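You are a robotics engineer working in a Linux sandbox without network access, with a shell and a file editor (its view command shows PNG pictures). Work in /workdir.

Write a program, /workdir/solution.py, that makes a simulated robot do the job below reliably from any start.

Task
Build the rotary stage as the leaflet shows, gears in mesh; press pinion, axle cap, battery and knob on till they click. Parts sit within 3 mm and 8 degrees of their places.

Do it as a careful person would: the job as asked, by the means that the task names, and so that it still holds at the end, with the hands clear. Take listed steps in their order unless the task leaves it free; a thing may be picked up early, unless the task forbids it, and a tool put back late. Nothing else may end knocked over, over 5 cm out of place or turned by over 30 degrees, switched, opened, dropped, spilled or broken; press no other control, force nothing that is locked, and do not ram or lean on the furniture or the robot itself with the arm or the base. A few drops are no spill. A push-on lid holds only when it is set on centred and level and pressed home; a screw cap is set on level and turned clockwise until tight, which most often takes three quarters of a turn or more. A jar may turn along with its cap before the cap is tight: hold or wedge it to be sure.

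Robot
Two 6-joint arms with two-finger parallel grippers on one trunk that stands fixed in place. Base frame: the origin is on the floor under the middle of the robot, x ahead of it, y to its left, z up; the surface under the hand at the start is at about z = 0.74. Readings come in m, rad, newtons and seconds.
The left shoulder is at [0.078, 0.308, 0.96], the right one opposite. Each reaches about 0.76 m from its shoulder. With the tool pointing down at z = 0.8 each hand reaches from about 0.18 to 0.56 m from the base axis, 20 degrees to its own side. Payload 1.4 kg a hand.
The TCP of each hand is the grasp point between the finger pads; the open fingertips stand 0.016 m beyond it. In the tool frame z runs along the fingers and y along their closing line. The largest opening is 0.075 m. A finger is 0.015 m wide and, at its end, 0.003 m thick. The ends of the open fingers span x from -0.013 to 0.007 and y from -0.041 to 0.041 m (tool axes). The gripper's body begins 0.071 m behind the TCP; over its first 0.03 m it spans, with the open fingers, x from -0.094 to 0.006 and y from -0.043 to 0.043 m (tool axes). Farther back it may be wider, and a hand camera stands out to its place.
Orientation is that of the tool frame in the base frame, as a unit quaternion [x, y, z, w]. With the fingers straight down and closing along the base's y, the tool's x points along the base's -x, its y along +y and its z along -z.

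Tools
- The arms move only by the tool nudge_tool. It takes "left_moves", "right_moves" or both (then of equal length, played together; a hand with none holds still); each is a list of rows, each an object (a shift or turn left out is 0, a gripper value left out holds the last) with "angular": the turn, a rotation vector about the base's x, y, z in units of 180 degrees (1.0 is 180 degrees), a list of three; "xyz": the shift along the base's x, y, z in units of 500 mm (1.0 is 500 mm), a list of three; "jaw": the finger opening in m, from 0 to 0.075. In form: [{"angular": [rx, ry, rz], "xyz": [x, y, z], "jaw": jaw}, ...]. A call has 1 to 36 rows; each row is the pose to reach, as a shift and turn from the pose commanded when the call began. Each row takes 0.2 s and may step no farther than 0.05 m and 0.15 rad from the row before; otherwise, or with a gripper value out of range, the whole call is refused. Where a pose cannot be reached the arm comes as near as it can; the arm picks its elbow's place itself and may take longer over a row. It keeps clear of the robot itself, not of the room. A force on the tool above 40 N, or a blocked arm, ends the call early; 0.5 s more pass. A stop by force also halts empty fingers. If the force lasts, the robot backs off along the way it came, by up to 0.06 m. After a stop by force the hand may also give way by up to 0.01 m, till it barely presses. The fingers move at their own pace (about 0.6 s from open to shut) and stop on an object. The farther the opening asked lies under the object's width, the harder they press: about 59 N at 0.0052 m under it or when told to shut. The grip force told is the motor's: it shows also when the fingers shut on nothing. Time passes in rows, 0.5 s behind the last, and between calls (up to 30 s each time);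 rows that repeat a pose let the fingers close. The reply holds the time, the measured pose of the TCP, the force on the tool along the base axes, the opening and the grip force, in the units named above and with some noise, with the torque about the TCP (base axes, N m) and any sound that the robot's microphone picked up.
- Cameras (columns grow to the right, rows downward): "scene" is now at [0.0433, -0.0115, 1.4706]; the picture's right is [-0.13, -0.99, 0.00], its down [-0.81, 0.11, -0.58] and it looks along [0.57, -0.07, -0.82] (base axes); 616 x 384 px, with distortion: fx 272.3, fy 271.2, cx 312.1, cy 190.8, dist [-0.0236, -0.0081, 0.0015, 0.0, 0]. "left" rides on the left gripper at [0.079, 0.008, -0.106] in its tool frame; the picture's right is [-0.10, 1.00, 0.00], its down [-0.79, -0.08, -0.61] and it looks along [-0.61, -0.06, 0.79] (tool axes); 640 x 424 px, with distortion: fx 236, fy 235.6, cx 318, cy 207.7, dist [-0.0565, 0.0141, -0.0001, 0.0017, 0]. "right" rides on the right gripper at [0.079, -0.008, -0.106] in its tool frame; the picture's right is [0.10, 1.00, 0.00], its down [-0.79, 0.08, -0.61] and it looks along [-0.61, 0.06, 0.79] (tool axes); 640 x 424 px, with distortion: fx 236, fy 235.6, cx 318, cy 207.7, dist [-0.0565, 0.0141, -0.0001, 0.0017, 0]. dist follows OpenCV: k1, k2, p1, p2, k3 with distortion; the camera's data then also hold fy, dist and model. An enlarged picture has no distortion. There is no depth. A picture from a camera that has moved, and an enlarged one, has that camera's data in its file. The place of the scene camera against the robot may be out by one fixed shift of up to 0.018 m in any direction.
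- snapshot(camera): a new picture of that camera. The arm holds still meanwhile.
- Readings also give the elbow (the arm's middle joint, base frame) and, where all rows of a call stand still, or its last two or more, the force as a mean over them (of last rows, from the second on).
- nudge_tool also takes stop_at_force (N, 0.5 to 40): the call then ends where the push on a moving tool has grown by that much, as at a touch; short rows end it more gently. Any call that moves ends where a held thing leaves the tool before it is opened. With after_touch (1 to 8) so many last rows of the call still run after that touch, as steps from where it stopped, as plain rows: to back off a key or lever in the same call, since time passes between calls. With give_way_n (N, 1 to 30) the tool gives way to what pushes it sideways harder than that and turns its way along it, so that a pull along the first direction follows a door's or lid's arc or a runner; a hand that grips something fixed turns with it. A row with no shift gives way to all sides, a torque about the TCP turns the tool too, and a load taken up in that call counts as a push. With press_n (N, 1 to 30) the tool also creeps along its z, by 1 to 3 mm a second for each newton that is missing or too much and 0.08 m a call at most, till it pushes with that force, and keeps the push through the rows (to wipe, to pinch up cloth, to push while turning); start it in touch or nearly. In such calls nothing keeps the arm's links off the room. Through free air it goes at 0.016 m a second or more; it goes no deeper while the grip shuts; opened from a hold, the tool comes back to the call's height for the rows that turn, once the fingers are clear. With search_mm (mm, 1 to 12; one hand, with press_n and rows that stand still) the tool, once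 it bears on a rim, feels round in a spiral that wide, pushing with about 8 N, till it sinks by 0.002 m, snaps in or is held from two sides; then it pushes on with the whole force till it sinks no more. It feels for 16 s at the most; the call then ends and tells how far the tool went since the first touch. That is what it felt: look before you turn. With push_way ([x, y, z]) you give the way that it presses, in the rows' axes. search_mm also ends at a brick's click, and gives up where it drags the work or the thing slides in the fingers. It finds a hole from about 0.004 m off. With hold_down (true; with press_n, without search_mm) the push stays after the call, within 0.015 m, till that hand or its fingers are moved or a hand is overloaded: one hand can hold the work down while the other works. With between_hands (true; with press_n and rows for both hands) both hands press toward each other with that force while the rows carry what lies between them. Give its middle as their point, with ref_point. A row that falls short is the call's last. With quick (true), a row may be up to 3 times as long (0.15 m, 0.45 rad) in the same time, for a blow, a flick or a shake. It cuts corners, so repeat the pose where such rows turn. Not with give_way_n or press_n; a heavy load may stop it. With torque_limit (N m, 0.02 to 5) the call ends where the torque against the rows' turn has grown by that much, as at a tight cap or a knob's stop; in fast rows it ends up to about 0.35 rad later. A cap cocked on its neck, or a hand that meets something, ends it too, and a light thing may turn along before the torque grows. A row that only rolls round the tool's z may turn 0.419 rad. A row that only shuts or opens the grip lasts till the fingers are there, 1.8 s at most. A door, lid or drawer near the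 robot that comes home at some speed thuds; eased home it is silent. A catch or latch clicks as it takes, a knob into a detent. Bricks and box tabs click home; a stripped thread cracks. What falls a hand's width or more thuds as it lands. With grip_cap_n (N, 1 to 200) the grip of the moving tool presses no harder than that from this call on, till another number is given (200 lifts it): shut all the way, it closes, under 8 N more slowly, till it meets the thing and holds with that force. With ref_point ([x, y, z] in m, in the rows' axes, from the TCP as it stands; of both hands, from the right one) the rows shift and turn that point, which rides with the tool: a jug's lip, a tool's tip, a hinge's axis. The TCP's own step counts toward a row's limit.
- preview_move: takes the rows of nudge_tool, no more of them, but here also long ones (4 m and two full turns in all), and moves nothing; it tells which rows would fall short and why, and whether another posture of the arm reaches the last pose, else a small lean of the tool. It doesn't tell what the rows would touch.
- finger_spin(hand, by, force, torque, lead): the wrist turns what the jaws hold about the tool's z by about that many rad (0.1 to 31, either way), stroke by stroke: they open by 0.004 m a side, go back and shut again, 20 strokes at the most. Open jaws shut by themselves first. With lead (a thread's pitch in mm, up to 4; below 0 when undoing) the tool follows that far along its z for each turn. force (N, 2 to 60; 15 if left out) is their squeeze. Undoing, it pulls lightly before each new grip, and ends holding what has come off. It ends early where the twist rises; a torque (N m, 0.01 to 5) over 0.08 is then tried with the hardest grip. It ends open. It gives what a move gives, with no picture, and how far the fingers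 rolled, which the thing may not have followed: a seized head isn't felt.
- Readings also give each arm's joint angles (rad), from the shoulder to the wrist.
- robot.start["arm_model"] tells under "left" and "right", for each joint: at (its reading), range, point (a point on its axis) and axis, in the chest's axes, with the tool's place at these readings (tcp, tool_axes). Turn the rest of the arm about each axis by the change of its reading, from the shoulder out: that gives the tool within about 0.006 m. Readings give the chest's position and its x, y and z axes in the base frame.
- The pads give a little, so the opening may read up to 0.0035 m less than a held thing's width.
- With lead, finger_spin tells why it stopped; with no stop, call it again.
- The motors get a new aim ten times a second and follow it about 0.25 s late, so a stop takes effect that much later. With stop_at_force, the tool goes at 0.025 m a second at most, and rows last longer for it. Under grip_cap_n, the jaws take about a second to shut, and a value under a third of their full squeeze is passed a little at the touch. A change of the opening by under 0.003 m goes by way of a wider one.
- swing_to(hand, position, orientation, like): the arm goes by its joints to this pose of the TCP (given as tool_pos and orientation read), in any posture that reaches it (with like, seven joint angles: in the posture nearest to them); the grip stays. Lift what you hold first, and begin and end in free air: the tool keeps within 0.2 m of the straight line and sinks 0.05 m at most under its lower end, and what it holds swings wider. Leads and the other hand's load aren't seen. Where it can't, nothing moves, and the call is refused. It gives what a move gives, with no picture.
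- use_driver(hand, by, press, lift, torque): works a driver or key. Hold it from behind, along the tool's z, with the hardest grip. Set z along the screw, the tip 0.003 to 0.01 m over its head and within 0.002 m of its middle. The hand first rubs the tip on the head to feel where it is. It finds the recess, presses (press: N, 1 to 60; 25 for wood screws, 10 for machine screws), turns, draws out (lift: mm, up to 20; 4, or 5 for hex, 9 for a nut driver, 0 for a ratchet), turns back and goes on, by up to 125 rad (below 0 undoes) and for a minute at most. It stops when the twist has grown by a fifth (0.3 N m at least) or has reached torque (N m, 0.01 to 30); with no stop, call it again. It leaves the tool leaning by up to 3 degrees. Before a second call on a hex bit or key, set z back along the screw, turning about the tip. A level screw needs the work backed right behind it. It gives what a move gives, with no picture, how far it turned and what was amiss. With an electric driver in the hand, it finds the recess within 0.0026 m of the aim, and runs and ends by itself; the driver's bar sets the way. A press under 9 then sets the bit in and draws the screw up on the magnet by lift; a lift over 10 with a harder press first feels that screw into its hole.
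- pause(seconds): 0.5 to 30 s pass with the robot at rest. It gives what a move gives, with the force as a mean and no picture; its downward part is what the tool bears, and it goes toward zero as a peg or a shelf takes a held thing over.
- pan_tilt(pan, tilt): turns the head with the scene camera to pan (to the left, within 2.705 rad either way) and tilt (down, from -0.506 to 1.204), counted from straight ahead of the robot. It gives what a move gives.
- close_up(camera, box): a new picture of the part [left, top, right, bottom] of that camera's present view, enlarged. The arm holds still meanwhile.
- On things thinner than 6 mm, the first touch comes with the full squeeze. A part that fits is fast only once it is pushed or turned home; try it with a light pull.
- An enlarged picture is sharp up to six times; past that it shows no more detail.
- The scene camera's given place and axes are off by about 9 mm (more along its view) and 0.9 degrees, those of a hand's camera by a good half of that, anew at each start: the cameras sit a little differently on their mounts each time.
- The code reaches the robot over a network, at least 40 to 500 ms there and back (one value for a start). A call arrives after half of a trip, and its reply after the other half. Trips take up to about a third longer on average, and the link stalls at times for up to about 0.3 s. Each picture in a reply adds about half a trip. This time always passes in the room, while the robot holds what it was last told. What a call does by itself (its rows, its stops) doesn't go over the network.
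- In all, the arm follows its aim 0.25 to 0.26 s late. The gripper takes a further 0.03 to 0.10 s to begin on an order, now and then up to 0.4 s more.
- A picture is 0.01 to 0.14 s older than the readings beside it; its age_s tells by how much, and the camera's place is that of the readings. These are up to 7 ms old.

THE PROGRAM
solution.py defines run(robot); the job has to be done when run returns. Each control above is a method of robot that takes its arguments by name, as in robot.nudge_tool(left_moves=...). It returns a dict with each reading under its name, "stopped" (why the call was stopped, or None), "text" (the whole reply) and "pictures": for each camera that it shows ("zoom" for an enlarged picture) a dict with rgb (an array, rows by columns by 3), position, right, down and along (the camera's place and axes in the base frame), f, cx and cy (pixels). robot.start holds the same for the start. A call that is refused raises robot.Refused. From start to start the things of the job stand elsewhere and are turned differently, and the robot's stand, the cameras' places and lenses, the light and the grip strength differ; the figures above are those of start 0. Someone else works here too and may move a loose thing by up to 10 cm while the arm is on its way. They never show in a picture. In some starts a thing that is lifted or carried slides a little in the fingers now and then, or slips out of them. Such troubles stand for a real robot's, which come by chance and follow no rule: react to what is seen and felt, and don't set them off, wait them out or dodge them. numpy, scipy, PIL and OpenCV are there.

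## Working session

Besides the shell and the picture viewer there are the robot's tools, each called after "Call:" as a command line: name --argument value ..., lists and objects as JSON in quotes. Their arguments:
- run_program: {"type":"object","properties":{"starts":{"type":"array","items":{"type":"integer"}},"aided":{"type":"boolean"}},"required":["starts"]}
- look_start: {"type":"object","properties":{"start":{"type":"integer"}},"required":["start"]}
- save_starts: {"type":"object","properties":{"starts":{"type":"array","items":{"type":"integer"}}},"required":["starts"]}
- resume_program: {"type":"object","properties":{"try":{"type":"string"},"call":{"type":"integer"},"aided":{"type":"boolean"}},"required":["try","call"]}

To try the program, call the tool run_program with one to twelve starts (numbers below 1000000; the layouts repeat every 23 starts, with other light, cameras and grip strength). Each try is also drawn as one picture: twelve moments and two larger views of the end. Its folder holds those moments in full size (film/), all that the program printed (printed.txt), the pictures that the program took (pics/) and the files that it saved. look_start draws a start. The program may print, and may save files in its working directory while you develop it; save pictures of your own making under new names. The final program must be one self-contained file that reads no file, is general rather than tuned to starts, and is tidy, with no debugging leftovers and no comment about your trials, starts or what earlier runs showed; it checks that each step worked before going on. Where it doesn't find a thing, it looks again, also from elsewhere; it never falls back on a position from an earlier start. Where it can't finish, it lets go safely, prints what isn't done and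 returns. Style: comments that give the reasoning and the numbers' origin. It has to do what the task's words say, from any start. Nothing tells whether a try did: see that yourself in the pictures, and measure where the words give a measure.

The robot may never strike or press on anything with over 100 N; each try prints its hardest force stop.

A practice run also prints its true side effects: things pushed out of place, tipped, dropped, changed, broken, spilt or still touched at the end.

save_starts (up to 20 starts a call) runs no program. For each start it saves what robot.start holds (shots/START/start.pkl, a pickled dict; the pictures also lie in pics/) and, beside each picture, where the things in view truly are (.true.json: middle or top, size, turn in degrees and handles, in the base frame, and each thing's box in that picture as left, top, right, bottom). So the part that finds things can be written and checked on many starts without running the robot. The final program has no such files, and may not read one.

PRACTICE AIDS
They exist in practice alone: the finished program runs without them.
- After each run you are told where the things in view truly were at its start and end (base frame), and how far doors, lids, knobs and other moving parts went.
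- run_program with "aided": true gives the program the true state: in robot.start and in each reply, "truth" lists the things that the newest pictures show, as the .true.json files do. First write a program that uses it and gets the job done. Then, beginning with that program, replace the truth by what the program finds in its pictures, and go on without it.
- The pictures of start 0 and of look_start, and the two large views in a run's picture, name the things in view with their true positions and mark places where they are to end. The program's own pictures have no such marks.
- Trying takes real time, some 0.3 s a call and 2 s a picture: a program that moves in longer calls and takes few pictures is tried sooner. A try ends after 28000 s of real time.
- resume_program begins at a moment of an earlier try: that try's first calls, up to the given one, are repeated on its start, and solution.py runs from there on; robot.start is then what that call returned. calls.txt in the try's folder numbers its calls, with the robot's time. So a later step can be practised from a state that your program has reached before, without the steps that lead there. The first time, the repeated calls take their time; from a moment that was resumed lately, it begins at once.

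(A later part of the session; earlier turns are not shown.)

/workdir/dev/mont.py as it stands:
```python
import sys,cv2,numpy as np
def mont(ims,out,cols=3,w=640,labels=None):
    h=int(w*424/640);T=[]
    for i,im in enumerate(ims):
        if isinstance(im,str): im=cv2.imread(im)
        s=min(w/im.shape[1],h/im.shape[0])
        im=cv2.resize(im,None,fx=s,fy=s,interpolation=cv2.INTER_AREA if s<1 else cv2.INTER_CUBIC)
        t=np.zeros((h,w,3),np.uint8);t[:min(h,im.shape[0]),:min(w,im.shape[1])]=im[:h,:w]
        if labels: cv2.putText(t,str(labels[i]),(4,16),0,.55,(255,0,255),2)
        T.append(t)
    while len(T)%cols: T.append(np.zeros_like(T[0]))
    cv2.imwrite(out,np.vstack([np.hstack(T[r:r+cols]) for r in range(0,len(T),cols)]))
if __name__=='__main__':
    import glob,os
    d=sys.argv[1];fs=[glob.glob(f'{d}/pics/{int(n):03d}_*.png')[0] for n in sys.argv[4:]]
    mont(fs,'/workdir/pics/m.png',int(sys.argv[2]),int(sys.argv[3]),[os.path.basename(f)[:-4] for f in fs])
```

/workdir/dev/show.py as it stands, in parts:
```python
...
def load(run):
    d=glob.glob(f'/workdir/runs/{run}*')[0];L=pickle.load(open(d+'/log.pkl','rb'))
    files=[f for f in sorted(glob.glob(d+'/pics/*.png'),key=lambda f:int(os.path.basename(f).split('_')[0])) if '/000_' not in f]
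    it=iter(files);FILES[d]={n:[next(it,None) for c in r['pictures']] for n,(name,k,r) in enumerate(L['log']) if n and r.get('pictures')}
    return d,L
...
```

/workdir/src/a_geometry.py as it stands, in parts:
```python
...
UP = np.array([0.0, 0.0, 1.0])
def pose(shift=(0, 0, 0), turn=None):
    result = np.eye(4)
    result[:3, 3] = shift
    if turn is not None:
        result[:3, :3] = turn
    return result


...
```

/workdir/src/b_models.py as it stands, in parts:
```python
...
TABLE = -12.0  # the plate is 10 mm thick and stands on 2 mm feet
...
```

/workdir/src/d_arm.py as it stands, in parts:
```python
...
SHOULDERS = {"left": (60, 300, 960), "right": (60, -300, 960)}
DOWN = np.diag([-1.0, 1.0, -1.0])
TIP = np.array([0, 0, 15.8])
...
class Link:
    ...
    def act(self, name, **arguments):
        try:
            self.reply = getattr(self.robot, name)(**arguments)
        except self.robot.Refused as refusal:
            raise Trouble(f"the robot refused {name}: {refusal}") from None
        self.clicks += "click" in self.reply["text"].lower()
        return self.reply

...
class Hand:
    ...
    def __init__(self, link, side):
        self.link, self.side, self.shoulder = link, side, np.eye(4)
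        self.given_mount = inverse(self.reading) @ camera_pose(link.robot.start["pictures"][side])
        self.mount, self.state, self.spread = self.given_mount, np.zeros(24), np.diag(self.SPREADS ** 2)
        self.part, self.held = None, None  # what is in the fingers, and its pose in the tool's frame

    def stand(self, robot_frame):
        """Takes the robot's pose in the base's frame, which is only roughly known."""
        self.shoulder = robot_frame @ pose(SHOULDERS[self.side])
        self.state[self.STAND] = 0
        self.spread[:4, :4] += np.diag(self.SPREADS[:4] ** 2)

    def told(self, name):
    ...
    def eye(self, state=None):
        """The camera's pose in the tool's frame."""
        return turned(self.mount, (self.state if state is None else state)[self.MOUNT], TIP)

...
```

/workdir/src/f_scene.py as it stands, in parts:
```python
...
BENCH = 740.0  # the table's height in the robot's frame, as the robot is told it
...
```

```bash
cd /workdir && cat src/f_scene.py src/g_task.py; cat dev/tail0.py dev/tail1.py dev/tail2.py dev/build.sh dev/common.py dev/show.py
```

```text
# ---------------------------------------------------------------- the view from the head

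BENCH = 740.0  # the table's height in the robot's frame, as the robot is told it


class Head:
    """The scene camera. Its pose is taken from the base, so what it finds comes out in the base's frame."""

    def __init__(self, link):
        self.link, self.camera, self.robot_frame = link, None, None

    def look(self, points, margin):
        view = self.link.picture("scene", self.camera, np.atleast_2d(points), margin)
        view.camera = self.camera
        return view

    def bright_squares(self, view):
        """Guesses at the base's pose in the robot's frame: 200 mm squares that are lighter on all sides."""
        grid, guesses = np.arange(-130, 131) * 5.0, []
        for yaw in range(0, 90, 5):
            plane = upright(500, 0, BENCH - TABLE, yaw)
            points = carry(plane, np.stack([*np.meshgrid(grid, grid), np.zeros((len(grid),) * 2)], -1))
            pixels = view.pixels(carry(inverse(view.camera), points))
            light = np.log(view.colours(pixels).min(-1) + 10) * view.holds(pixels, 0)
            # Strips 160 x 15 mm, centred 10 mm within and 15 mm beyond each side.
            sides = [np.roll(strip, 18 * way, axis) - np.roll(strip, 23 * way, axis) for way in (1, -1)
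                     for axis, strip in enumerate((cv2.blur(light, (33, 3)), cv2.blur(light, (3, 33))))]
            score = np.min(sides, 0) * (np.hypot(points[..., 0] - 500, points[..., 1]) < 480)
            best = np.unravel_index(score.argmax(), score.shape)
            guesses.append((score[best], upright(*points[best], yaw)))
        guesses.sort(key=lambda guess: -guess[0])
        return [frame for k, (_, frame) in enumerate(guesses)
                if all(np.linalg.norm(frame[:3, 3] - other[:3, 3]) > 60 for _, other in guesses[:k])][:2]

    def find_base(self, things):
        """Finds the base, turning the head if need be, and from it the poses of camera and robot."""
        pan, tilt = self.link.reply["head pan, tilt"]
        for look in ((pan, tilt), (0.0, 1.0), (0.5, 0.9), (-0.5, 0.9)):
            if look != (pan, tilt):
                self.link.act("pan_tilt", pan=look[0], tilt=look[1])
            whole = self.link.enlarge("scene", np.zeros(2), math.inf)
            for guess in self.bright_squares(whole):
                view = self.link.picture("scene", whole.camera, guess[None, :3, 3], 135)
                fits = []
                for quarter in range(0, 360, 90):
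                    prior = inverse(view.camera) @ guess @ upright(0, 0, 0, quarter)
                    others = [(solids, prior @ frame) for solids, frame in things]
                    _, begin = sweep(view, BASE, [prior @ upright(0, 0, 0, yaw) for yaw in (-4, -2, 0, 2, 4)], 15, others)[0]
                    weights = doubt(20, (1.5, 1.5, 5), prior[:3, :3])
                    fits.append(Fit([view], BASE, prior, weights, prior[:3, 3], (6, 4, 2, 1.5), others, begin))
                fit = max(fits, key=lambda fit: fit.share)
                note("base", [round(fit.share, 2) for fit in fits])  #DBG
                if fit.share > 0.65:
                    base = view.camera @ fit.frame
                    self.camera = inverse(fit.frame)
                    self.robot_frame = inverse(upright(*base[:3, 3], heading(base[:3, 0])))
                    return
        raise Trouble("the base is nowhere to be seen")

    def tiles(self, length, width):
        """Four pictures that together show an oblong of the table around the base."""
        return [self.look([(*xy, TABLE) for xy in oblong(length / 2, width / 2, at)], 45)
                for at in oblong(length / 2, width / 2)]


# ---------------------------------------------------------------- the job

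HIGHEST_THING = 58.0  # the platter's top on the finished stage


def raised(frame, by):
    return pose(UP * by) @ frame


class Job:
    def __init__(self, robot):
        self.link = Link(robot)
        self.hands = [Hand(self.link, side) for side in SHOULDERS]
        self.parts, self.taught, self.parked = [], set(), set()

    def things(self, but=None):
        return [(part.kind.solids, part.frame) for part in self.parts if part is not but]

    def cruise(self, hand, goal):
        """A height of the TCP at which camera and load pass 20 mm over everything, at either end."""
        lowest = 0.0
        for tool in (hand.tool, goal):
            points = gripper_points(40)
            if hand.part:
                points = np.vstack([points, carry(hand.held, [(*xy, -9) for xy in circle(hand.part.kind.radius, corners=8)])])
            lowest = min(lowest, (points @ tool[2, :3]).min())
        return HIGHEST_THING + 20 - lowest

    def travel(self, hand, goal, jaw=None):
        for other in self.hands:
            if other is not hand:
                self.park(other)
        self.parked.discard(hand)
        hand.travel(goal, self.cruise(hand, goal), jaw)

    def park(self, hand):
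        """Swings a hand out to its own side, high up, out of the other's way and the head's view."""
        if hand not in self.parked:
            outward = 55 if hand.side == "left" else -55
            goal = hand.shoulder @ pose(290 * toward(outward) + 40 * UP, tool_turn(outward, 10))
            hand.travel(goal, self.cruise(hand, goal))
            self.parked.add(hand)

    def teach(self, hand):
        """Shows a hand the base from three postures, from which it learns how its joints are off."""
        bearing = heading(-hand.shoulder[:3, 3])
        for roll, tilt, height in ((0, 15, 170), (45, 30, 130), (-45, 0, 130)):
            goal = hand.within_reach(pose(UP * height + 30 * toward(bearing), tool_turn(bearing + roll, tilt)))
            while hand.angles_for(goal)[2] < 35:
                goal = pose(-10 * toward(bearing)) @ goal
            self.travel(hand, goal, jaw=75)
            if not roll:
                hand.find_fingers()
            view = hand.look([(*xy, 0) for xy in oblong(200, 200)], 25)
            hand.find_base(view, self.things(), np.zeros(3))
            note(hand.side, "taught", hand.state[:18], "mount", hand.mount[:3, 3] - hand.given_mount[:3, 3])  #DBG
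        self.taught.add(hand)

    # Picking

    def locate(self, hand, part, doubt_mm):
        """Finds a part anew with the hand's camera, within doubt_mm of where it was thought to be."""
        kind = part.kind
        view = hand.look(part.middle, max(kind.radius, kind.height / 2) + doubt_mm + 4)
        back = inverse(view.camera)
        others = hand.in_the_way() + [(solids, back @ frame) for solids, frame in [(BASE, np.eye(4)), *self.things(part)]
                                      if np.linalg.norm(frame[:2, 3] - part.frame[:2, 3]) < 200]
        prior = back @ part.frame
        yaws = [0] if not kind.period or doubt_mm < 8 else np.arange(-0.5, 0.5, 1 / 6) * min(kind.period, 36)
        weights = doubt((30, 30, 2.5), (0.4, 0.4, 30 if kind.period else 0.1), back[:3, :3])
        starts = sweep(view, kind.solids, [prior @ upright(0, 0, 0, yaw) for yaw in yaws], doubt_mm, others, 1.5, keep=2)
        fits = [Fit([view], kind.solids, prior, weights, prior[:3, 3], (3, 2, 1.2, 0.7), others, begin, 1.0) for _, begin in starts]
        fit = max(fits, key=lambda fit: fit.share, default=None)
        if fit is None or fit.share < 0.55:
            raise Trouble(f"the {hand.side} camera doesn't show the {kind.name} where it was")
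        found = view.camera @ fit.frame
        note("  locate", kind.name, f"{fit.share:.2f}", "moved", found[:3, 3] - part.frame[:3, 3], "yaw", round(heading(found[:3, 0]), 1))  #DBG
        part.frame = upright(*found[:3, 3], heading(found[:3, 0]))

    def plan(self, part, seat):
        beneath = [(REST, part.frame)] if part.kind.name == "platter" else []
        planner = Planner(self.hands, part.kind, [(BASE, np.eye(4)), *self.things(part)])
        move = planner.first_move(part.frame, seat, beneath)
        if move.cost >= IMPOSSIBLE:
            raise Trouble(f"no hand can grip the {part.kind.name}")
        return move

    def pick(self, part, seat):
        """Picks a part up and gives the move that it was gripped for."""
        kind, move, seen_by = part.kind, self.plan(part, seat), None
        while move.hand is not seen_by:
            hand = seen_by = move.hand
            if hand not in self.taught:
                self.teach(hand)
            over = hand.within_reach(raised(part.frame @ move.grip, kind.height - min(kind.lows) + 30))
            self.travel(hand, over, move.width + PICK_ROOM + 10)
            self.locate(hand, part, 25)
            move = self.plan(part, seat)
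        note(kind.name, hand.side, f"tilt {180 - lean(move.grip):.0f} cost {move.cost:.1f} goal", move.goal[:3, 3], "angles", hand.angles_for(part.frame @ move.grip))  #DBG
        clear = kind.height - carry(move.grip, TIP)[2] + 6
        over = raised(part.frame @ move.grip, clear)
        if np.linalg.norm(spin_of(inverse(hand.tool) @ over)) > 25:
            self.travel(hand, over, move.width + PICK_ROOM)
        else:
            hand.move(raised(over, 12), over, jaw=move.width + PICK_ROOM)
        for attempt in range(4):
            self.locate(hand, part, 7)
            goal = part.frame @ move.grip
            miss = goal[:3, 3] - hand.tool[:3, 3]
            note("  miss", miss, "push", hand.push)  #DBG
            if attempt and np.linalg.norm(miss[:2]) < 1.8 and abs(miss[2]) < 1.2:
                break
            hand.move(pose(miss * (1, 1, 0)) @ hand.tool, goal, stride=8)
        hand.set_jaw(move.width - 8)
        hand.part, hand.held = part, inverse(hand.tool) @ part.frame
        # The pads have pushed the part to their middle and turned it square to them.
        hand.held[1, 3] = 0
        note("  gripped", hand.opening, hand.told("finger_force"))  #DBG
        hand.move(hand.within_reach(raised(hand.tool, 25)), stride=10)
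        self.check_grip(hand, move)
        return move

    def check_grip(self, hand, move):
        if not move.width - 5 < hand.opening < move.width + 3:
            raise Trouble(f"the {hand.part.kind.name} is not in the fingers as it should be")

    def see_load(self, hand):
        """Measures how the part sits in the fingers, where it may have slid or turned."""
        kind, eye = hand.part.kind, inverse(hand.eye())
        view = hand.look(carry(hand.tool @ hand.held, kind.middle), max(kind.radius, kind.height / 2) + 7)
        prior, others = eye @ hand.held, hand.in_the_way(1.0, load=False)
        weights = doubt((2, 1, 2), (0.7, 2, 0.7), eye[:3, :3])
        if kind.period:
            weights[:3, :3] = doubt(1, (1, 2, 2), eye[:3, :3])[:3, :3]
        fit = Fit([view], kind.solids, prior, weights, eye[:3, 3] + eye[:3, :3] @ (0, 0, 8), (3, 2, 1.2, 0.7, 0.5), others, step=0.7)
        if fit.share < 0.55:
            raise Trouble(f"the {hand.side} camera doesn't show the {kind.name} in the fingers")
        held = hand.eye() @ fit.frame
        note("  load", f"{fit.share:.2f}", "slid", held[:3, 3] - hand.held[:3, 3], "turn", spin_of(held[:3, :3] @ hand.held[:3, :3].T), "sd", np.sqrt(np.diag(fit.spread)))  #DBG
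        hand.held = held

    # Fitting

    def sight(self, hand, seat, learn=True):
        """The held part's pose in the base's frame, from a picture of the base around the seat."""
        view = hand.look([seat[:3, 3], seat[:3, 3] * (1, 1, 0)], 75)
        return hand.find_base(view, self.things(hand.part), seat[:3, 3], learn) @ hand.held

    def fit(self, move):
        hand, part, seat = move.hand, move.hand.part, move.goal
        kind = part.kind

        def aim(height):
            return raised(seat, height) @ inverse(hand.held)

        def show(tag, now):  #DBG
            note(f"  {tag}", now[:3, 3] - seat[:3, 3], "turn", spin_of(now[:3, :3] @ seat[:3, :3].T), "F", hand.told("ft_force"), "w", round(hand.opening, 1), self.link.reply["stopped"] or "")  #DBG
            truth_note(self, part, now)  #DBG

        self.travel(hand, aim(kind.entry + 22))
        self.check_grip(hand, move)
        self.see_load(hand)
        for gap in (9, 3.5):
            show("hover", self.sight(hand, seat))
            hand.move(aim(kind.entry + gap), stride=8)
        show("hover", self.sight(hand, seat))
        hand.move(aim(kind.entry - 3), stride=3)
        now = self.sight(hand, seat, False)
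        show("enter", now)
        if now[2, 3] - seat[2, 3] > kind.entry - 1.5:
            hand.send([hand.reading] * 3, press_n=10, search_mm=4, push_way=[0, 0, -1])
            note(extra(self.link.reply))  #DBG
            now = self.sight(hand, seat, False)
            show("search", now)
        hand.shift(-UP * (now[2, 3] - seat[2, 3] + 3), stride=4)
        note(extra(self.link.reply))  #DBG
        now = self.sight(hand, seat, False)
        show("down", now)
        if kind.clicks:
            clicks = self.link.clicks
            for _ in range(8):
                hand.shift(-UP * 4, stride=2)
                note("  press", hand.told("ft_force"), hand.reading[2, 3], extra(self.link.reply))  #DBG
                if self.link.clicks > clicks or hand.push > 30 or self.link.reply["stopped"]:
                    break
            self.see_load(hand)
            now = self.sight(hand, seat, False)
            show("pressed", now)
        for _ in range(4):
            if hand.push < 4:
                break
            hand.shift(UP * hand.push * 0.6)
        hand.set_jaw(move.width + RELEASE_ROOM)
        hand.part = None
        part.frame, part.seated = seat, True
        hand.move(hand.within_reach(raised(hand.tool, kind.height + 15)), stride=10)
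        hand.look(seat[:3, 3], 75)  #DBG
        truth_note(self, part, seat)  #DBG

    def set_down(self, move):
        hand, part = move.hand, move.hand.part
        self.travel(hand, raised(move.goal, 15) @ inverse(hand.held))
        self.check_grip(hand, move)
        self.see_load(hand)
        hand.move(raised(move.goal, 3) @ inverse(hand.held), stride=8)
        for _ in range(6):
            hand.shift(-2.5 * UP)
            if hand.push > 4:
                break
        hand.set_jaw(move.width + PICK_ROOM)
        hand.part, part.frame = None, move.goal
        hand.move(hand.within_reach(raised(hand.tool, part.kind.height + 15)), stride=10)

    def step(self, name, seat):
        part = next(part for part in self.parts if part.kind.name == name and not part.seated)
        while not part.seated:
            move = self.pick(part, seat)
            if move.goal[2, 3] > TABLE:
                self.fit(move)
            else:
                self.set_down(move)


# ---- development only
import pickle, traceback
np.set_printoptions(precision=1, suppress=True, linewidth=200)
NAMES={'roller post':'post','brass bush':'bush','gear motor':'motor','yellow idler gear':'idler','blue drive gear':'gear','stage platter':'platter','red pinion':'pinion','axle cap':'cap','stage battery':'battery','speed knob':'knob'}
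DEV=dict(n=0,log=[],truth={},notes=open('notes.txt','w'),W=None,reply=None)
def note(*a):
    if a!=('',): print(f"[{DEV['n']}]",*a,file=DEV['notes'],flush=True)
def extra(r):
    keys=('t:','left','right','chest','head pan')
    return ' / '.join(l for l in r['text'].split('\n') if l and not l.startswith(keys) and not l.startswith('truth'))[:400]
def truth_note(job,part,now):
    c=[t for t in DEV.get('seen',[]) if NAMES.get(t['name'])==part.kind.name]
    if c and DEV['W'] is not None:
        t=min(c,key=lambda t:np.linalg.norm(carry(DEV['W'],1e3*np.array(t['centre']))-now[:3,3]))
        p=carry(DEV['W'],1e3*np.array(t['centre']));p[2]=1e3*t['foot_top_z'][0]-752
        note('      truth-est',p-now[:3,3],'top',round(1e3*t['foot_top_z'][1]-752),'tilt',t['tilt'],'yaw',round(wrap(t['yaw']+heading(DEV['W'][:3,0])),1))
class Spy:
    def __init__(s,robot): s.robot=robot;s.start=robot.start;s.Refused=robot.Refused;DEV['log'].append(('start',{},s.slim(robot.start)))
    def slim(s,r): return {k:({c:{a:b for a,b in p.items() if a!='rgb'} for c,p in v.items()} if k=='pictures' else v) for k,v in r.items()}
    def __getattr__(s,name):
        def call(**k):
            r=getattr(s.robot,name)(**k);DEV['n']+=1;DEV['log'].append((name,k,s.slim(r)))
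            if r.get('pictures') and 'truth' in r: DEV['seen']=r['truth']
            return r
        return call
_fit=Fit.__init__
def _keep(self,views,solids,prior,weights,pivot,reaches,others=(),begin=None,step=1.5):
    _fit(self,views,solids,prior,weights,pivot,reaches,others,begin,step)
    if hasattr(self,'marks'):
        DEV.setdefault('fits',[]).append(dict(n=DEV['n'],frame=self.frame,prior=prior,share=self.share,found=self.found,pts=carry(self.frame,self.marks[:,:3]).astype(np.float32),good=self.good,kind=next((k for k,v in SHAPES.items() if v is solids),'base' if solids is BASE else 'other')))
Fit.__init__=_keep
def dump(): pickle.dump(dict(log=DEV['log'],fits=DEV.get('fits',[])),open('log.pkl','wb'))
def run(robot):
    T={t['name']:t for t in robot.start['truth']};b=T['stage base']
    W=DEV['W']=inverse(upright(b['centre'][0]*1e3,b['centre'][1]*1e3,752,b['yaw']))
    robot=Spy(robot);job=Job(robot)
    for h in job.hands: h.stand(upright(6,-8,3,1)@W)
    try:
        for h in job.hands: job.park(h)
        job.link.robot.snapshot(camera='scene')
        job.parts=[Part(KINDS[NAMES[t['name']]],upright(4,3,0)@W@upright(t['centre'][0]*1e3,t['centre'][1]*1e3,760 if 'platter' in t['name'] else 740,t['yaw'])) for t in DEV['seen'] if t['name'] in NAMES]
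        for name,seat in STEPS[:NSTEPS]:
            job.step(name,seat)
        for h in job.hands: job.park(h)
    except Exception:
        note(traceback.format_exc());print(traceback.format_exc()[-600:])
    dump()
NSTEPS=12
def run(robot):
    T={t['name']:t for t in robot.start['truth']};b=T['stage base']
    W=DEV['W']=inverse(upright(b['centre'][0]*1e3,b['centre'][1]*1e3,752,b['yaw']))
    robot=Spy(robot);job=Job(robot);head=Head(job.link)
    try:
        for h in job.hands: h.stand(W)
        for h in job.hands: job.park(h)
        head.find_base([])
        d=head.robot_frame@inverse(W);note('err',d[:3,3],heading(d[:3,0]))
        head.tiles(1040,500)
        DEV['log'].append(('info',{},dict(camera=head.camera,W=W)))
    except Exception:
        note(traceback.format_exc());print(traceback.format_exc()[-600:])
    dump()
#!/bin/bash
# usage: build.sh tailfile...   (dev build)
cd /workdir; cat src/*.py dev/tail0.py "$@" > solution.py; python3 -m py_compile solution.py && wc -l solution.py
import sys,glob,pickle,json,os
src=''.join(open(f).read() for f in sorted(glob.glob('/workdir/src/*.py')))
exec(compile(src,'src_all','exec'))
sys.path.insert(0,'/workdir/dev')
from mont import mont
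np.set_printoptions(precision=2,suppress=True,linewidth=190)
def draw(view,items,scale=1,others=()):
    im=cv2.resize(view.rgb[...,::-1].astype(np.uint8),None,fx=scale,fy=scale,interpolation=cv2.INTER_CUBIC)
    for solids,frame,col in items:
        e=Edges(view,solids,frame,others,step=.7)
        for p in e.pixels: cv2.circle(im,tuple(np.round((p+.5)*scale-.5).astype(int)),0,col,-1)
    return im
"""show.py RUN cols width n... : pictures of calls with the best fit drawn (green good, red not)"""
from common import *
def load(run):
    d=glob.glob(f'/workdir/runs/{run}*')[0];L=pickle.load(open(d+'/log.pkl','rb'))
    files=[f for f in sorted(glob.glob(d+'/pics/*.png'),key=lambda f:int(os.path.basename(f).split('_')[0])) if '/000_' not in f]
    it=iter(files);FILES[d]={n:[next(it,None) for c in r['pictures']] for n,(name,k,r) in enumerate(L['log']) if n and r.get('pictures')}
    return d,L
FILES={}
def view_of(d,n):
    f=FILES[d][n][0];j=json.load(open(f[:-4]+'.json'));j['rgb']=cv2.imread(f)[...,::-1].copy();return j
def overlay(d,L,n,gamma=.8,scale=2):
    j=view_of(d,n);v=View(j);im=cv2.resize((255*(j['rgb'][...,::-1]/255.)**gamma).astype(np.uint8),None,fx=scale,fy=scale,interpolation=cv2.INTER_CUBIC)
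    F=[f for f in L['fits'] if f['n']==n];txt=str(n)
    for kind in {f['kind'] for f in F}:
        f=max([f for f in F if f['kind']==kind],key=lambda f:f['share']);txt+=f" {kind} {f['share']:.2f}"
        for p,g in zip(v.pixels(f['pts']),f['good']): cv2.circle(im,tuple(np.round((p+.5)*scale-.5).astype(int)),2,(0,255,0) if g else (255,0,255),-1)
    cv2.putText(im,txt,(8,40),0,1.4,(0,0,255),3);return im
if __name__=='__main__':
    d,L=load(sys.argv[1]);mont([overlay(d,L,int(n)) for n in sys.argv[4:]],'/workdir/pics/m.png',int(sys.argv[2]),int(sys.argv[3]))
```

View /workdir/start0/pics/000_scene.png

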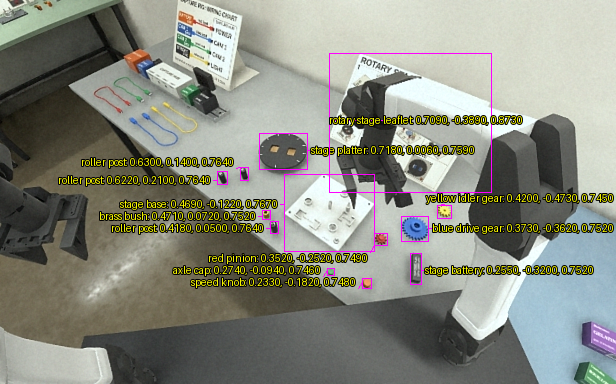

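```bash
cd /workdir && python3 - <<'E'
import re
p='src/d_arm.py';s=open(p).read()
s=s.replace('''self.clicks += "click" in self.reply["text"].lower()''','''self.clicks += any(sound in self.reply["text"] for sound in ("snap", "click"))''')
s=s.replace('''        self.link, self.side, self.shoulder = link, side, np.eye(4)
''','''        self.link, self.side, self.shoulder = link, side, pose(UP * (TABLE - BENCH)) @ pose(SHOULDERS[side])
''')
s=s.replace('''        self.state[self.STAND] = 0
        self.spread[:4, :4] += np.diag(self.SPREADS[:4] ** 2)
''','''        self.state, self.spread = np.zeros(24), np.diag(self.SPREADS ** 2)
''')
s=re.sub(r'    def slack\(self, tools\):.*?\n\n','',s,flags=re.S,count=1)
s=s.replace('DOWN = np.diag','BENCH = 740.0  # the table\'s height in the robot\'s frame, as the robot is told it\nDOWN = np.diag')
open(p,'w').write(s)
p='src/f_scene.py';s=open(p).read()
s=s.replace('''BENCH = 740.0  # the table's height in the robot's frame, as the robot is told it


''','')
open(p,'w').write(s)
p='dev/tail2.py';s=open(p).read()
s=s.replace("        for h in job.hands: h.stand(W)\n","")
open(p,'w').write(s)
E
dev/build.sh dev/tail2.py; grep -n "heard" -r runs/007*/notes.txt | head -3; python3 - <<'E'
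import pickle,glob
L=pickle.load(open(glob.glob('/workdir/runs/007*')[0]+'/log.pkl','rb'))
for n,(name,k,r) in enumerate(L['log']):
    if 'snap' in r['text'] and name!='start': print(n,name,[l for l in r['text'].split('\n') if 'snap' in l], list(r.keys()));
E
```

```text
1275 solution.py
71:[97] the right tool went since the first touch: [-0.0003, -0.0004, -0.0007] / heard: snap / stopped in row 3 (right hand): it sank and bears again, or is held from two sides; the commanded pose is now the measured one
121:[154] heard: snap
97 nudge_tool ['heard: snap'] ['stopped', 'text', 't', 'left_tool_pos', 'left_orientation', 'left_ft_force', 'left_mean force', 'left_wrist_torque', 'left_grip_width', 'left_finger_force', 'left_joint angles', 'left_elbow', 'right_tool_pos', 'right_orientation', 'right_ft_force', 'right_mean force', 'right_wrist_torque', 'right_grip_width', 'right_finger_force', 'right_joint angles', 'right_elbow', "right joints allow a turn about the tool's z of", 'the right tool went since the first touch', 'chest position', 'chest axes', 'head pan, tilt', 'heard', 'stopped in row 3 (right hand)', 'truth', 'pictures']
154 nudge_tool ['heard: snap'] ['stopped', 'text', 't', 'left_tool_pos', 'left_orientation', 'left_ft_force', 'left_wrist_torque', 'left_grip_width', 'left_finger_force', 'left_joint angles', 'left_elbow', 'right_tool_pos', 'right_orientation', 'right_ft_force', 'right_wrist_torque', 'right_grip_width', 'right_finger_force', 'right_joint angles', 'right_elbow', "right joints allow a turn about the tool's z of", 'chest position', 'chest axes', 'head pan, tilt', 'heard', 'truth', 'pictures']
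168 nudge_tool ['heard: snap'] ['stopped', 'text', 't', 'left_tool_pos', 'left_orientation', 'left_ft_force', 'left_wrist_torque', 'left_grip_width', 'left_finger_force', 'left_joint angles', 'left_elbow', 'right_tool_pos', 'right_orientation', 'right_ft_force', 'right_wrist_torque', 'right_grip_width', 'right_finger_force', 'right_joint angles', 'right_elbow', "right joints allow a turn about the tool's z of", 'chest position', 'chest axes', 'head pan, tilt', 'heard', 'truth', 'pictures']
```

Call:
run_program --starts '[23,24,25,26,27,28,29,30]' --aided true

```text
start 23: the program ran to its end; ended at 11 s after 8 calls; force stops 0; side effects: none; picture: runs/008_start23/film.png
truly, at the start (base frame, m): roller post middle [0.63, 0.14, 0.764], turned -64.0 degrees; roller post middle [0.418, 0.05, 0.764], turned 88.0 degrees; brass bush middle [0.471, 0.072, 0.752], turned -160.0 degrees; gear motor middle [0.645, -0.221, 0.756], turned 33.0 degrees; yellow idler gear middle [0.42, -0.473, 0.745], turned -40.0 degrees; blue drive gear middle [0.373, -0.362, 0.752], turned -147.0 degrees; stage platter middle [0.718, 0.006, 0.759], turned -111.0 degrees; red pinion middle [0.352, -0.252, 0.749], turned -120.0 degrees; axle cap middle [0.274, -0.094, 0.746], turned -44.0 degrees; stage battery middle [0.255, -0.32, 0.752], turned -20.0 degrees; speed knob middle [0.233, -0.182, 0.748], turned -50.0 degrees; stage base middle [0.469, -0.122, 0.767], turned -135.0 degrees
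truly, at the end (base frame, m): roller post middle [0.63, 0.14, 0.764], turned -64.0 degrees; roller post middle [0.622, 0.21, 0.764], turned -38.0 degrees; roller post middle [0.418, 0.05, 0.764], turned 88.0 degrees; brass bush middle [0.471, 0.072, 0.752], turned -160.0 degrees; gear motor middle [0.645, -0.221, 0.756], turned 33.0 degrees; yellow idler gear middle [0.42, -0.473, 0.745], turned -40.0 degrees; blue drive gear middle [0.373, -0.362, 0.752], turned -147.0 degrees; stage platter middle [0.718, 0.006, 0.759], turned -111.0 degrees; red pinion middle [0.352, -0.252, 0.749], turned -120.0 degrees; axle cap middle [0.274, -0.094, 0.746], turned -44.0 degrees; stage battery middle [0.255, -0.32, 0.752], turned -20.0 degrees; speed knob middle [0.233, -0.182, 0.748], turned -50.0 degrees; gelatin box middle [0.016, -0.716, 0.755], turned -127.0 degrees; bouillon box middle [-0.058, -0.642, 0.756], turned -141.0 degrees

start 24: the program ran to its end; ended at 12 s after 8 calls; force stops 0; side effects: none; picture: runs/008_start24/film.png
truly, at the start (base frame, m): roller post middle [0.305, 0.264, 0.764], turned 5.0 degrees; roller post middle [0.311, 0.437, 0.764], turned -68.0 degrees; roller post middle [0.632, 0.115, 0.764], turned 12.0 degrees; brass bush middle [0.601, 0.059, 0.752], turned 165.0 degrees; gear motor middle [0.31, 0.203, 0.756], turned -130.0 degrees; yellow idler gear middle [0.418, -0.249, 0.745], turned 39.0 degrees; blue drive gear middle [0.601, -0.109, 0.752], turned 179.0 degrees; stage platter middle [0.483, 0.347, 0.759], turned -92.0 degrees; red pinion middle [0.546, -0.268, 0.749], turned 111.0 degrees; axle cap middle [0.655, 0.004, 0.746], turned 31.0 degrees; stage battery middle [0.346, -0.139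, 0.752], turned -94.0 degrees; speed knob middle [0.325, 0.143, 0.748], turned -63.0 degrees; stage base middle [0.468, 0.095, 0.767], turned -90.0 degrees; platter rest middle [0.483, 0.347, 0.75], turned -102.0 degrees; rotary stage leaflet middle [0.793, 0.122, 0.873], turned -92.0 degrees
truly, at the end (base frame, m): roller post middle [0.305, 0.264, 0.764], turned 5.0 degrees; roller post middle [0.311, 0.437, 0.764], turned -68.0 degrees; roller post middle [0.632, 0.115, 0.764], turned 12.0 degrees; brass bush middle [0.601, 0.059, 0.752], turned 165.0 degrees; gear motor middle [0.31, 0.203, 0.756], turned -130.0 degrees; yellow idler gear middle [0.418, -0.249, 0.745], turned 39.0 degrees; blue drive gear middle [0.601, -0.109, 0.752], turned 179.0 degrees; stage platter middle [0.483, 0.347, 0.759], turned -92.0 degrees; red pinion middle [0.546, -0.268, 0.749], turned 111.0 degrees; axle cap middle [0.655, 0.004, 0.746], turned 31.0 degrees; stage battery middle [0.346, -0.139, 0.752], turned -94.0 degrees; speed knob middle [0.325, 0.143, 0.748], turned -63.0 degrees; beech test block middle [0.363, -0.645, 0.757], turned -85.0 degrees; bouillon box middle [0.463, -0.645, 0.756], turned -96.0 degrees; platter rest middle [0.483, 0.347, 0.75], turned -102.0 degrees; brown carton left bottom flap middle [0.373, -0.845, 0.748], turned to 0.0 degrees (shut 90.0, open 0.0)
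truly, parts that move: brown carton left bottom flap turns from 90 (shut) to 0 (open) degrees: 0 at the start, 0 to 0 on the way, 0 at the end

start 25: the program ran to its end; ended at 10 s after 8 calls; force stops 0; side effects: none; picture: runs/008_start25/film.png
truly, at the start (base frame, m): roller post middle [0.284, 0.302, 0.764], turned -125.0 degrees; roller post middle [0.477, 0.398, 0.764], turned -80.0 degrees; roller post middle [0.382, 0.182, 0.764], turned 64.0 degrees; brass bush middle [0.369, 0.294, 0.752], turned 88.0 degrees; gear motor middle [0.322, 0.073, 0.756], turned 1.0 degrees; yellow idler gear middle [0.64, -0.388, 0.745], turned -28.0 degrees; blue drive gear middle [0.553, -0.188, 0.752], turned 53.0 degrees; stage platter middle [0.523, 0.222, 0.759], turned -98.0 degrees; red pinion middle [0.38, -0.212, 0.749], turned 106.0 degrees; axle cap middle [0.337, -0.078, 0.746], turned -145.0 degrees; stage battery middle [0.69, -0.292, 0.752], turned 109.0 degrees; speed knob middle [0.467, -0.225, 0.748], turned 99.0 degrees; platter rest middle [0.523, 0.222, 0.75], turned -108.0 degrees; stage base middle [0.468, -0.005, 0.767], turned -90.0 degrees
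truly, at the end (base frame, m): roller post middle [0.284, 0.302, 0.764], turned -125.0 degrees; roller post middle [0.477, 0.398, 0.764], turned -80.0 degrees; roller post middle [0.382, 0.182, 0.764], turned 64.0 degrees; brass bush middle [0.369, 0.294, 0.752], turned 88.0 degrees; gear motor middle [0.322, 0.073, 0.756], turned 1.0 degrees; yellow idler gear middle [0.64, -0.388, 0.745], turned -28.0 degrees; blue drive gear middle [0.553, -0.188, 0.752], turned 53.0 degrees; stage platter middle [0.523, 0.222, 0.759], turned -98.0 degrees; red pinion middle [0.38, -0.212, 0.749], turned 106.0 degrees; axle cap middle [0.337, -0.078, 0.746], turned -145.0 degrees; stage battery middle [0.69, -0.292, 0.752], turned 109.0 degrees; speed knob middle [0.467, -0.225, 0.748], turned 99.0 degrees; beech test block middle [0.363, -0.745, 0.757], turned -85.0 degrees; bouillon box middle [0.463, -0.745, 0.756], turned -96.0 degrees

start 26: the program ran to its end; ended at 10 s after 8 calls; force stops 0; side effects: none; picture: runs/008_start26/film.png
truly, at the start (base frame, m): roller post middle [0.366, 0.209, 0.764], turned 36.0 degrees; roller post middle [0.35, 0.273, 0.764], turned -36.0 degrees; roller post middle [0.621, 0.09, 0.764], turned -165.0 degrees; brass bush middle [0.484, 0.376, 0.752], turned -75.0 degrees; gear motor middle [0.419, 0.168, 0.756], turned -141.0 degrees; yellow idler gear middle [0.336, -0.233, 0.745], turned -159.0 degrees; blue drive gear middle [0.633, -0.303, 0.752], turned -90.0 degrees; stage platter middle [0.558, 0.244, 0.759], turned -93.0 degrees; red pinion middle [0.484, -0.159, 0.749], turned 110.0 degrees; axle cap middle [0.378, -0.151, 0.746], turned 136.0 degrees; stage battery middle [0.63, -0.034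, 0.752], turned 81.0 degrees; speed knob middle [0.49, -0.218, 0.748], turned 122.0 degrees; stage base middle [0.468, -0.005, 0.767], turned -90.0 degrees; beech test block middle [0.363, -0.745, 0.757], turned -85.0 degrees; platter rest middle [0.558, 0.244, 0.75], turned -103.0 degrees; bouillon box middle [0.463, -0.745, 0.756], turned -96.0 degrees
truly, at the end (base frame, m): roller post middle [0.366, 0.209, 0.764], turned 36.0 degrees; roller post middle [0.35, 0.273, 0.764], turned -36.0 degrees; roller post middle [0.621, 0.09, 0.764], turned -165.0 degrees; brass bush middle [0.484, 0.376, 0.752], turned -75.0 degrees; gear motor middle [0.419, 0.168, 0.756], turned -141.0 degrees; yellow idler gear middle [0.336, -0.233, 0.745], turned -159.0 degrees; blue drive gear middle [0.633, -0.303, 0.752], turned -90.0 degrees; stage platter middle [0.558, 0.244, 0.759], turned -93.0 degrees; red pinion middle [0.484, -0.159, 0.749], turned 110.0 degrees; axle cap middle [0.378, -0.151, 0.746], turned 136.0 degrees; stage battery middle [0.63, -0.034, 0.752], turned 81.0 degrees; speed knob middle [0.49, -0.218, 0.748], turned 122.0 degrees; beech test block middle [0.363, -0.745, 0.757], turned -85.0 degrees; bouillon box middle [0.463, -0.745, 0.756], turned -96.0 degrees

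start 27: the program ran to its end; ended at 10 s after 8 calls; force stops 0; side effects: none; picture: runs/008_start27/film.png
truly, at the start (base frame, m): roller post middle [0.471, 0.331, 0.764], turned -149.0 degrees; roller post middle [0.303, 0.234, 0.764], turned 120.0 degrees; roller post middle [0.358, 0.324, 0.764], turned -82.0 degrees; brass bush middle [0.429, 0.39, 0.752], turned 118.0 degrees; gear motor middle [0.309, -0.149, 0.756], turned 125.0 degrees; yellow idler gear middle [0.664, -0.264, 0.745], turned 156.0 degrees; blue drive gear middle [0.533, -0.286, 0.752], turned 112.0 degrees; stage platter middle [0.465, 0.177, 0.759], turned -77.0 degrees; red pinion middle [0.361, -0.316, 0.749], turned 176.0 degrees; axle cap middle [0.316, -0.033, 0.746], turned -15.0 degrees; stage battery middle [0.38, -0.373, 0.752], turned -163.0 degrees; speed knob middle [0.608, -0.164, 0.748], turned 45.0 degrees; platter rest middle [0.465, 0.177, 0.75], turned -87.0 degrees; stage base middle [0.468, -0.055, 0.767], turned -90.0 degrees
truly, at the end (base frame, m): roller post middle [0.471, 0.331, 0.764], turned -149.0 degrees; roller post middle [0.303, 0.234, 0.764], turned 120.0 degrees; roller post middle [0.358, 0.324, 0.764], turned -82.0 degrees; brass bush middle [0.429, 0.39, 0.752], turned 118.0 degrees; gear motor middle [0.309, -0.149, 0.756], turned 125.0 degrees; yellow idler gear middle [0.664, -0.264, 0.745], turned 156.0 degrees; blue drive gear middle [0.533, -0.286, 0.752], turned 112.0 degrees; stage platter middle [0.465, 0.177, 0.759], turned -77.0 degrees; red pinion middle [0.361, -0.316, 0.749], turned 176.0 degrees; axle cap middle [0.316, -0.033, 0.746], turned -15.0 degrees; stage battery middle [0.38, -0.373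, 0.752], turned -163.0 degrees; speed knob middle [0.608, -0.164, 0.748], turned 45.0 degrees; beech test block middle [0.363, -0.795, 0.757], turned -85.0 degrees; bouillon box middle [0.463, -0.795, 0.756], turned -96.0 degrees

start 28: the program ran to its end; ended at 9 s after 8 calls; force stops 0; side effects: none; picture: runs/008_start28/film.png
truly, at the start (base frame, m): roller post middle [0.433, 0.255, 0.764], turned 151.0 degrees; roller post middle [0.436, 0.399, 0.764], turned 91.0 degrees; roller post middle [0.389, 0.183, 0.764], turned -22.0 degrees; brass bush middle [0.393, 0.299, 0.752], turned 139.0 degrees; gear motor middle [0.348, -0.08, 0.756], turned 18.0 degrees; yellow idler gear middle [0.669, -0.199, 0.745], turned -54.0 degrees; blue drive gear middle [0.5, -0.316, 0.752], turned 162.0 degrees; stage platter middle [0.585, 0.275, 0.759], turned -77.0 degrees; red pinion middle [0.397, -0.16, 0.749], turned -106.0 degrees; axle cap middle [0.642, -0.253, 0.746], turned -75.0 degrees; stage battery middle [0.747, -0.264, 0.752], turned 60.0 degrees; speed knob middle [0.587, -0.166, 0.748], turned 141.0 degrees; stage base middle [0.518, 0.045, 0.767], turned -90.0 degrees; platter rest middle [0.585, 0.275, 0.75], turned -87.0 degrees; beech test block middle [0.413, -0.695, 0.757], turned -85.0 degrees; bouillon box middle [0.513, -0.695, 0.756], turned -96.0 degrees
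truly, at the end (base frame, m): roller post middle [0.433, 0.255, 0.764], turned 151.0 degrees; roller post middle [0.436, 0.399, 0.764], turned 91.0 degrees; roller post middle [0.389, 0.183, 0.764], turned -22.0 degrees; brass bush middle [0.393, 0.299, 0.752], turned 139.0 degrees; gear motor middle [0.348, -0.08, 0.756], turned 18.0 degrees; yellow idler gear middle [0.669, -0.199, 0.745], turned -54.0 degrees; blue drive gear middle [0.5, -0.316, 0.752], turned 162.0 degrees; stage platter middle [0.585, 0.275, 0.759], turned -77.0 degrees; red pinion middle [0.397, -0.16, 0.749], turned -106.0 degrees; axle cap middle [0.642, -0.253, 0.746], turned -75.0 degrees; stage battery middle [0.747, -0.264, 0.752], turned 60.0 degrees; speed knob middle [0.587, -0.166, 0.748], turned 141.0 degrees; beech test block middle [0.413, -0.695, 0.757], turned -85.0 degrees; bouillon box middle [0.513, -0.695, 0.756], turned -96.0 degrees

start 29: the program ran to its end; ended at 11 s after 8 calls; force stops 0; side effects: none; picture: runs/008_start29/film.png
truly, at the start (base frame, m): roller post middle [0.345, 0.207, 0.764], turned 172.0 degrees; roller post middle [0.433, 0.462, 0.764], turned -48.0 degrees; roller post middle [0.296, 0.214, 0.764], turned -152.0 degrees; brass bush middle [0.31, 0.048, 0.752], turned 162.0 degrees; gear motor middle [0.578, -0.278, 0.756], turned 113.0 degrees; yellow idler gear middle [0.329, -0.066, 0.745], turned -180.0 degrees; blue drive gear middle [0.586, -0.128, 0.752], turned -139.0 degrees; stage platter middle [0.491, 0.294, 0.759], turned -81.0 degrees; red pinion middle [0.382, -0.284, 0.749], turned -126.0 degrees; axle cap middle [0.621, -0.008, 0.746], turned 33.0 degrees; stage battery middle [0.447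, -0.188, 0.752], turned 114.0 degrees; speed knob middle [0.341, -0.138, 0.748], turned 148.0 degrees; stage base middle [0.468, 0.045, 0.767], turned -90.0 degrees; platter rest middle [0.491, 0.294, 0.75], turned -91.0 degrees
truly, at the end (base frame, m): roller post middle [0.345, 0.207, 0.764], turned 172.0 degrees; roller post middle [0.433, 0.462, 0.764], turned -48.0 degrees; roller post middle [0.296, 0.214, 0.764], turned -152.0 degrees; brass bush middle [0.31, 0.048, 0.752], turned 162.0 degrees; gear motor middle [0.578, -0.278, 0.756], turned 113.0 degrees; yellow idler gear middle [0.329, -0.066, 0.745], turned -180.0 degrees; blue drive gear middle [0.586, -0.128, 0.752], turned -139.0 degrees; stage platter middle [0.491, 0.294, 0.759], turned -81.0 degrees; red pinion middle [0.382, -0.284, 0.749], turned -126.0 degrees; axle cap middle [0.621, -0.008, 0.746], turned 33.0 degrees; stage battery middle [0.447, -0.188, 0.752], turned 114.0 degrees; speed knob middle [0.341, -0.138, 0.748], turned 148.0 degrees; beech test block middle [0.363, -0.695, 0.757], turned -85.0 degrees; bouillon box middle [0.463, -0.695, 0.756], turned -96.0 degrees; platter rest middle [0.491, 0.294, 0.75], turned -91.0 degrees; gelatin box middle [0.568, -0.695, 0.755], turned -82.0 degrees

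start 30: the program ran to its end; ended at 11 s after 8 calls; force stops 0; side effects: none; picture: runs/008_start30/film.png
truly, at the start (base frame, m): roller post middle [0.293, 0.248, 0.764], turned 128.0 degrees; roller post middle [0.638, 0.023, 0.764], turned -168.0 degrees; roller post middle [0.404, 0.276, 0.764], turned 176.0 degrees; brass bush middle [0.404, 0.087, 0.752], turned 85.0 degrees; gear motor middle [0.331, -0.192, 0.756], turned 26.0 degrees; yellow idler gear middle [0.413, -0.454, 0.745], turned 61.0 degrees; blue drive gear middle [0.548, -0.252, 0.752], turned 170.0 degrees; stage platter middle [0.548, 0.175, 0.759], turned -84.0 degrees; red pinion middle [0.659, -0.339, 0.749], turned -67.0 degrees; axle cap middle [0.417, -0.373, 0.746], turned 124.0 degrees; stage battery middle [0.418, -0.29, 0.752], turned 96.0 degrees; speed knob middle [0.528, -0.327, 0.748], turned -32.0 degrees; stage base middle [0.468, -0.055, 0.767], turned -90.0 degrees; platter rest middle [0.548, 0.175, 0.75], turned -94.0 degrees
truly, at the end (base frame, m): roller post middle [0.293, 0.248, 0.764], turned 128.0 degrees; roller post middle [0.638, 0.023, 0.764], turned -168.0 degrees; roller post middle [0.404, 0.276, 0.764], turned 176.0 degrees; brass bush middle [0.404, 0.087, 0.752], turned 85.0 degrees; gear motor middle [0.331, -0.192, 0.756], turned 26.0 degrees; yellow idler gear middle [0.413, -0.454, 0.745], turned 61.0 degrees; blue drive gear middle [0.548, -0.252, 0.752], turned 170.0 degrees; stage platter middle [0.548, 0.175, 0.759], turned -84.0 degrees; red pinion middle [0.659, -0.339, 0.749], turned -67.0 degrees; axle cap middle [0.417, -0.373, 0.746], turned 124.0 degrees; stage battery middle [0.418, -0.29, 0.752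], turned 96.0 degrees; speed knob middle [0.528, -0.327, 0.748], turned -32.0 degrees; beech test block middle [0.363, -0.795, 0.757], turned -85.0 degrees; bouillon box middle [0.463, -0.795, 0.756], turned -96.0 degrees
```

```bash
cd /workdir && sed -i 's/self.clicks += any(sound in self.reply\["text"\] for sound in ("snap", "click"))/self.clicks += any(sound in str(self.reply.get("heard")) for sound in ("snap", "click"))/' src/d_arm.py && tail -n 5 runs/008*/notes.txt; ls runs/008_start23/pics; python3 - <<'E'
import sys;sys.path.insert(0,'dev')
from common import *
ims=[]
for s in (23,26):
    for f in sorted(glob.glob(f'/workdir/runs/008_start{s}/pics/*.png'))[-6:]: ims.append(cv2.imread(f))
mont(ims,'/workdir/pics/m.png',3,616)
E
```

```text
==> runs/008_start23/notes.txt <==
[4] base [np.float64(0.45), np.float64(0.47), np.float64(0.97), np.float64(0.44)]
[4] err [-14.4   7.    2. ] 0.28834163842837557

==> runs/008_start24/notes.txt <==
[4] base [np.float64(0.46), np.float64(0.47), np.float64(0.47), np.float64(0.97)]
[4] err [12.2  2.3 -8.2] -0.25667631078236197

==> runs/008_start25/notes.txt <==
[4] base [np.float64(0.45), np.float64(0.27), np.float64(0.47), np.float64(0.97)]
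[4] err [14.9 -1.3 14.2] 0.574077076623243

==> runs/008_start26/notes.txt <==
[4] base [np.float64(0.45), np.float64(0.47), np.float64(0.48), np.float64(0.97)]
[4] err [  4.3   3.3 -14.9] -0.8227090775129793

==> runs/008_start27/notes.txt <==
[4] base [np.float64(0.46), np.float64(0.46), np.float64(0.46), np.float64(0.97)]
[4] err [-16.9   8.1   0.5] 0.24948763798949075

==> runs/008_start28/notes.txt <==
[4] base [np.float64(0.47), np.float64(0.46), np.float64(0.48), np.float64(0.98)]
[4] err [-10.1  -6.9   6.5] -0.03087514333239389

==> runs/008_start29/notes.txt <==
[4] base [np.float64(0.46), np.float64(0.47), np.float64(0.48), np.float64(0.96)]
[4] err [14.5  5.8 12.1] -0.7781134329344789

==> runs/008_start30/notes.txt <==
[4] base [np.float64(0.45), np.float64(0.47), np.float64(0.47), np.float64(0.97)]
[4] err [ 3.5 17.2 -2.9] -0.44803023175717954
000_left.json
000_left.png
000_right.json
000_right.png
000_scene.json
000_scene.png
004_zoom.json
004_zoom.png
005_zoom.json
005_zoom.png
006_zoom.json
006_zoom.png
007_zoom.json
007_zoom.png
008_zoom.json
008_zoom.png
009_zoom.json
009_zoom.png
```

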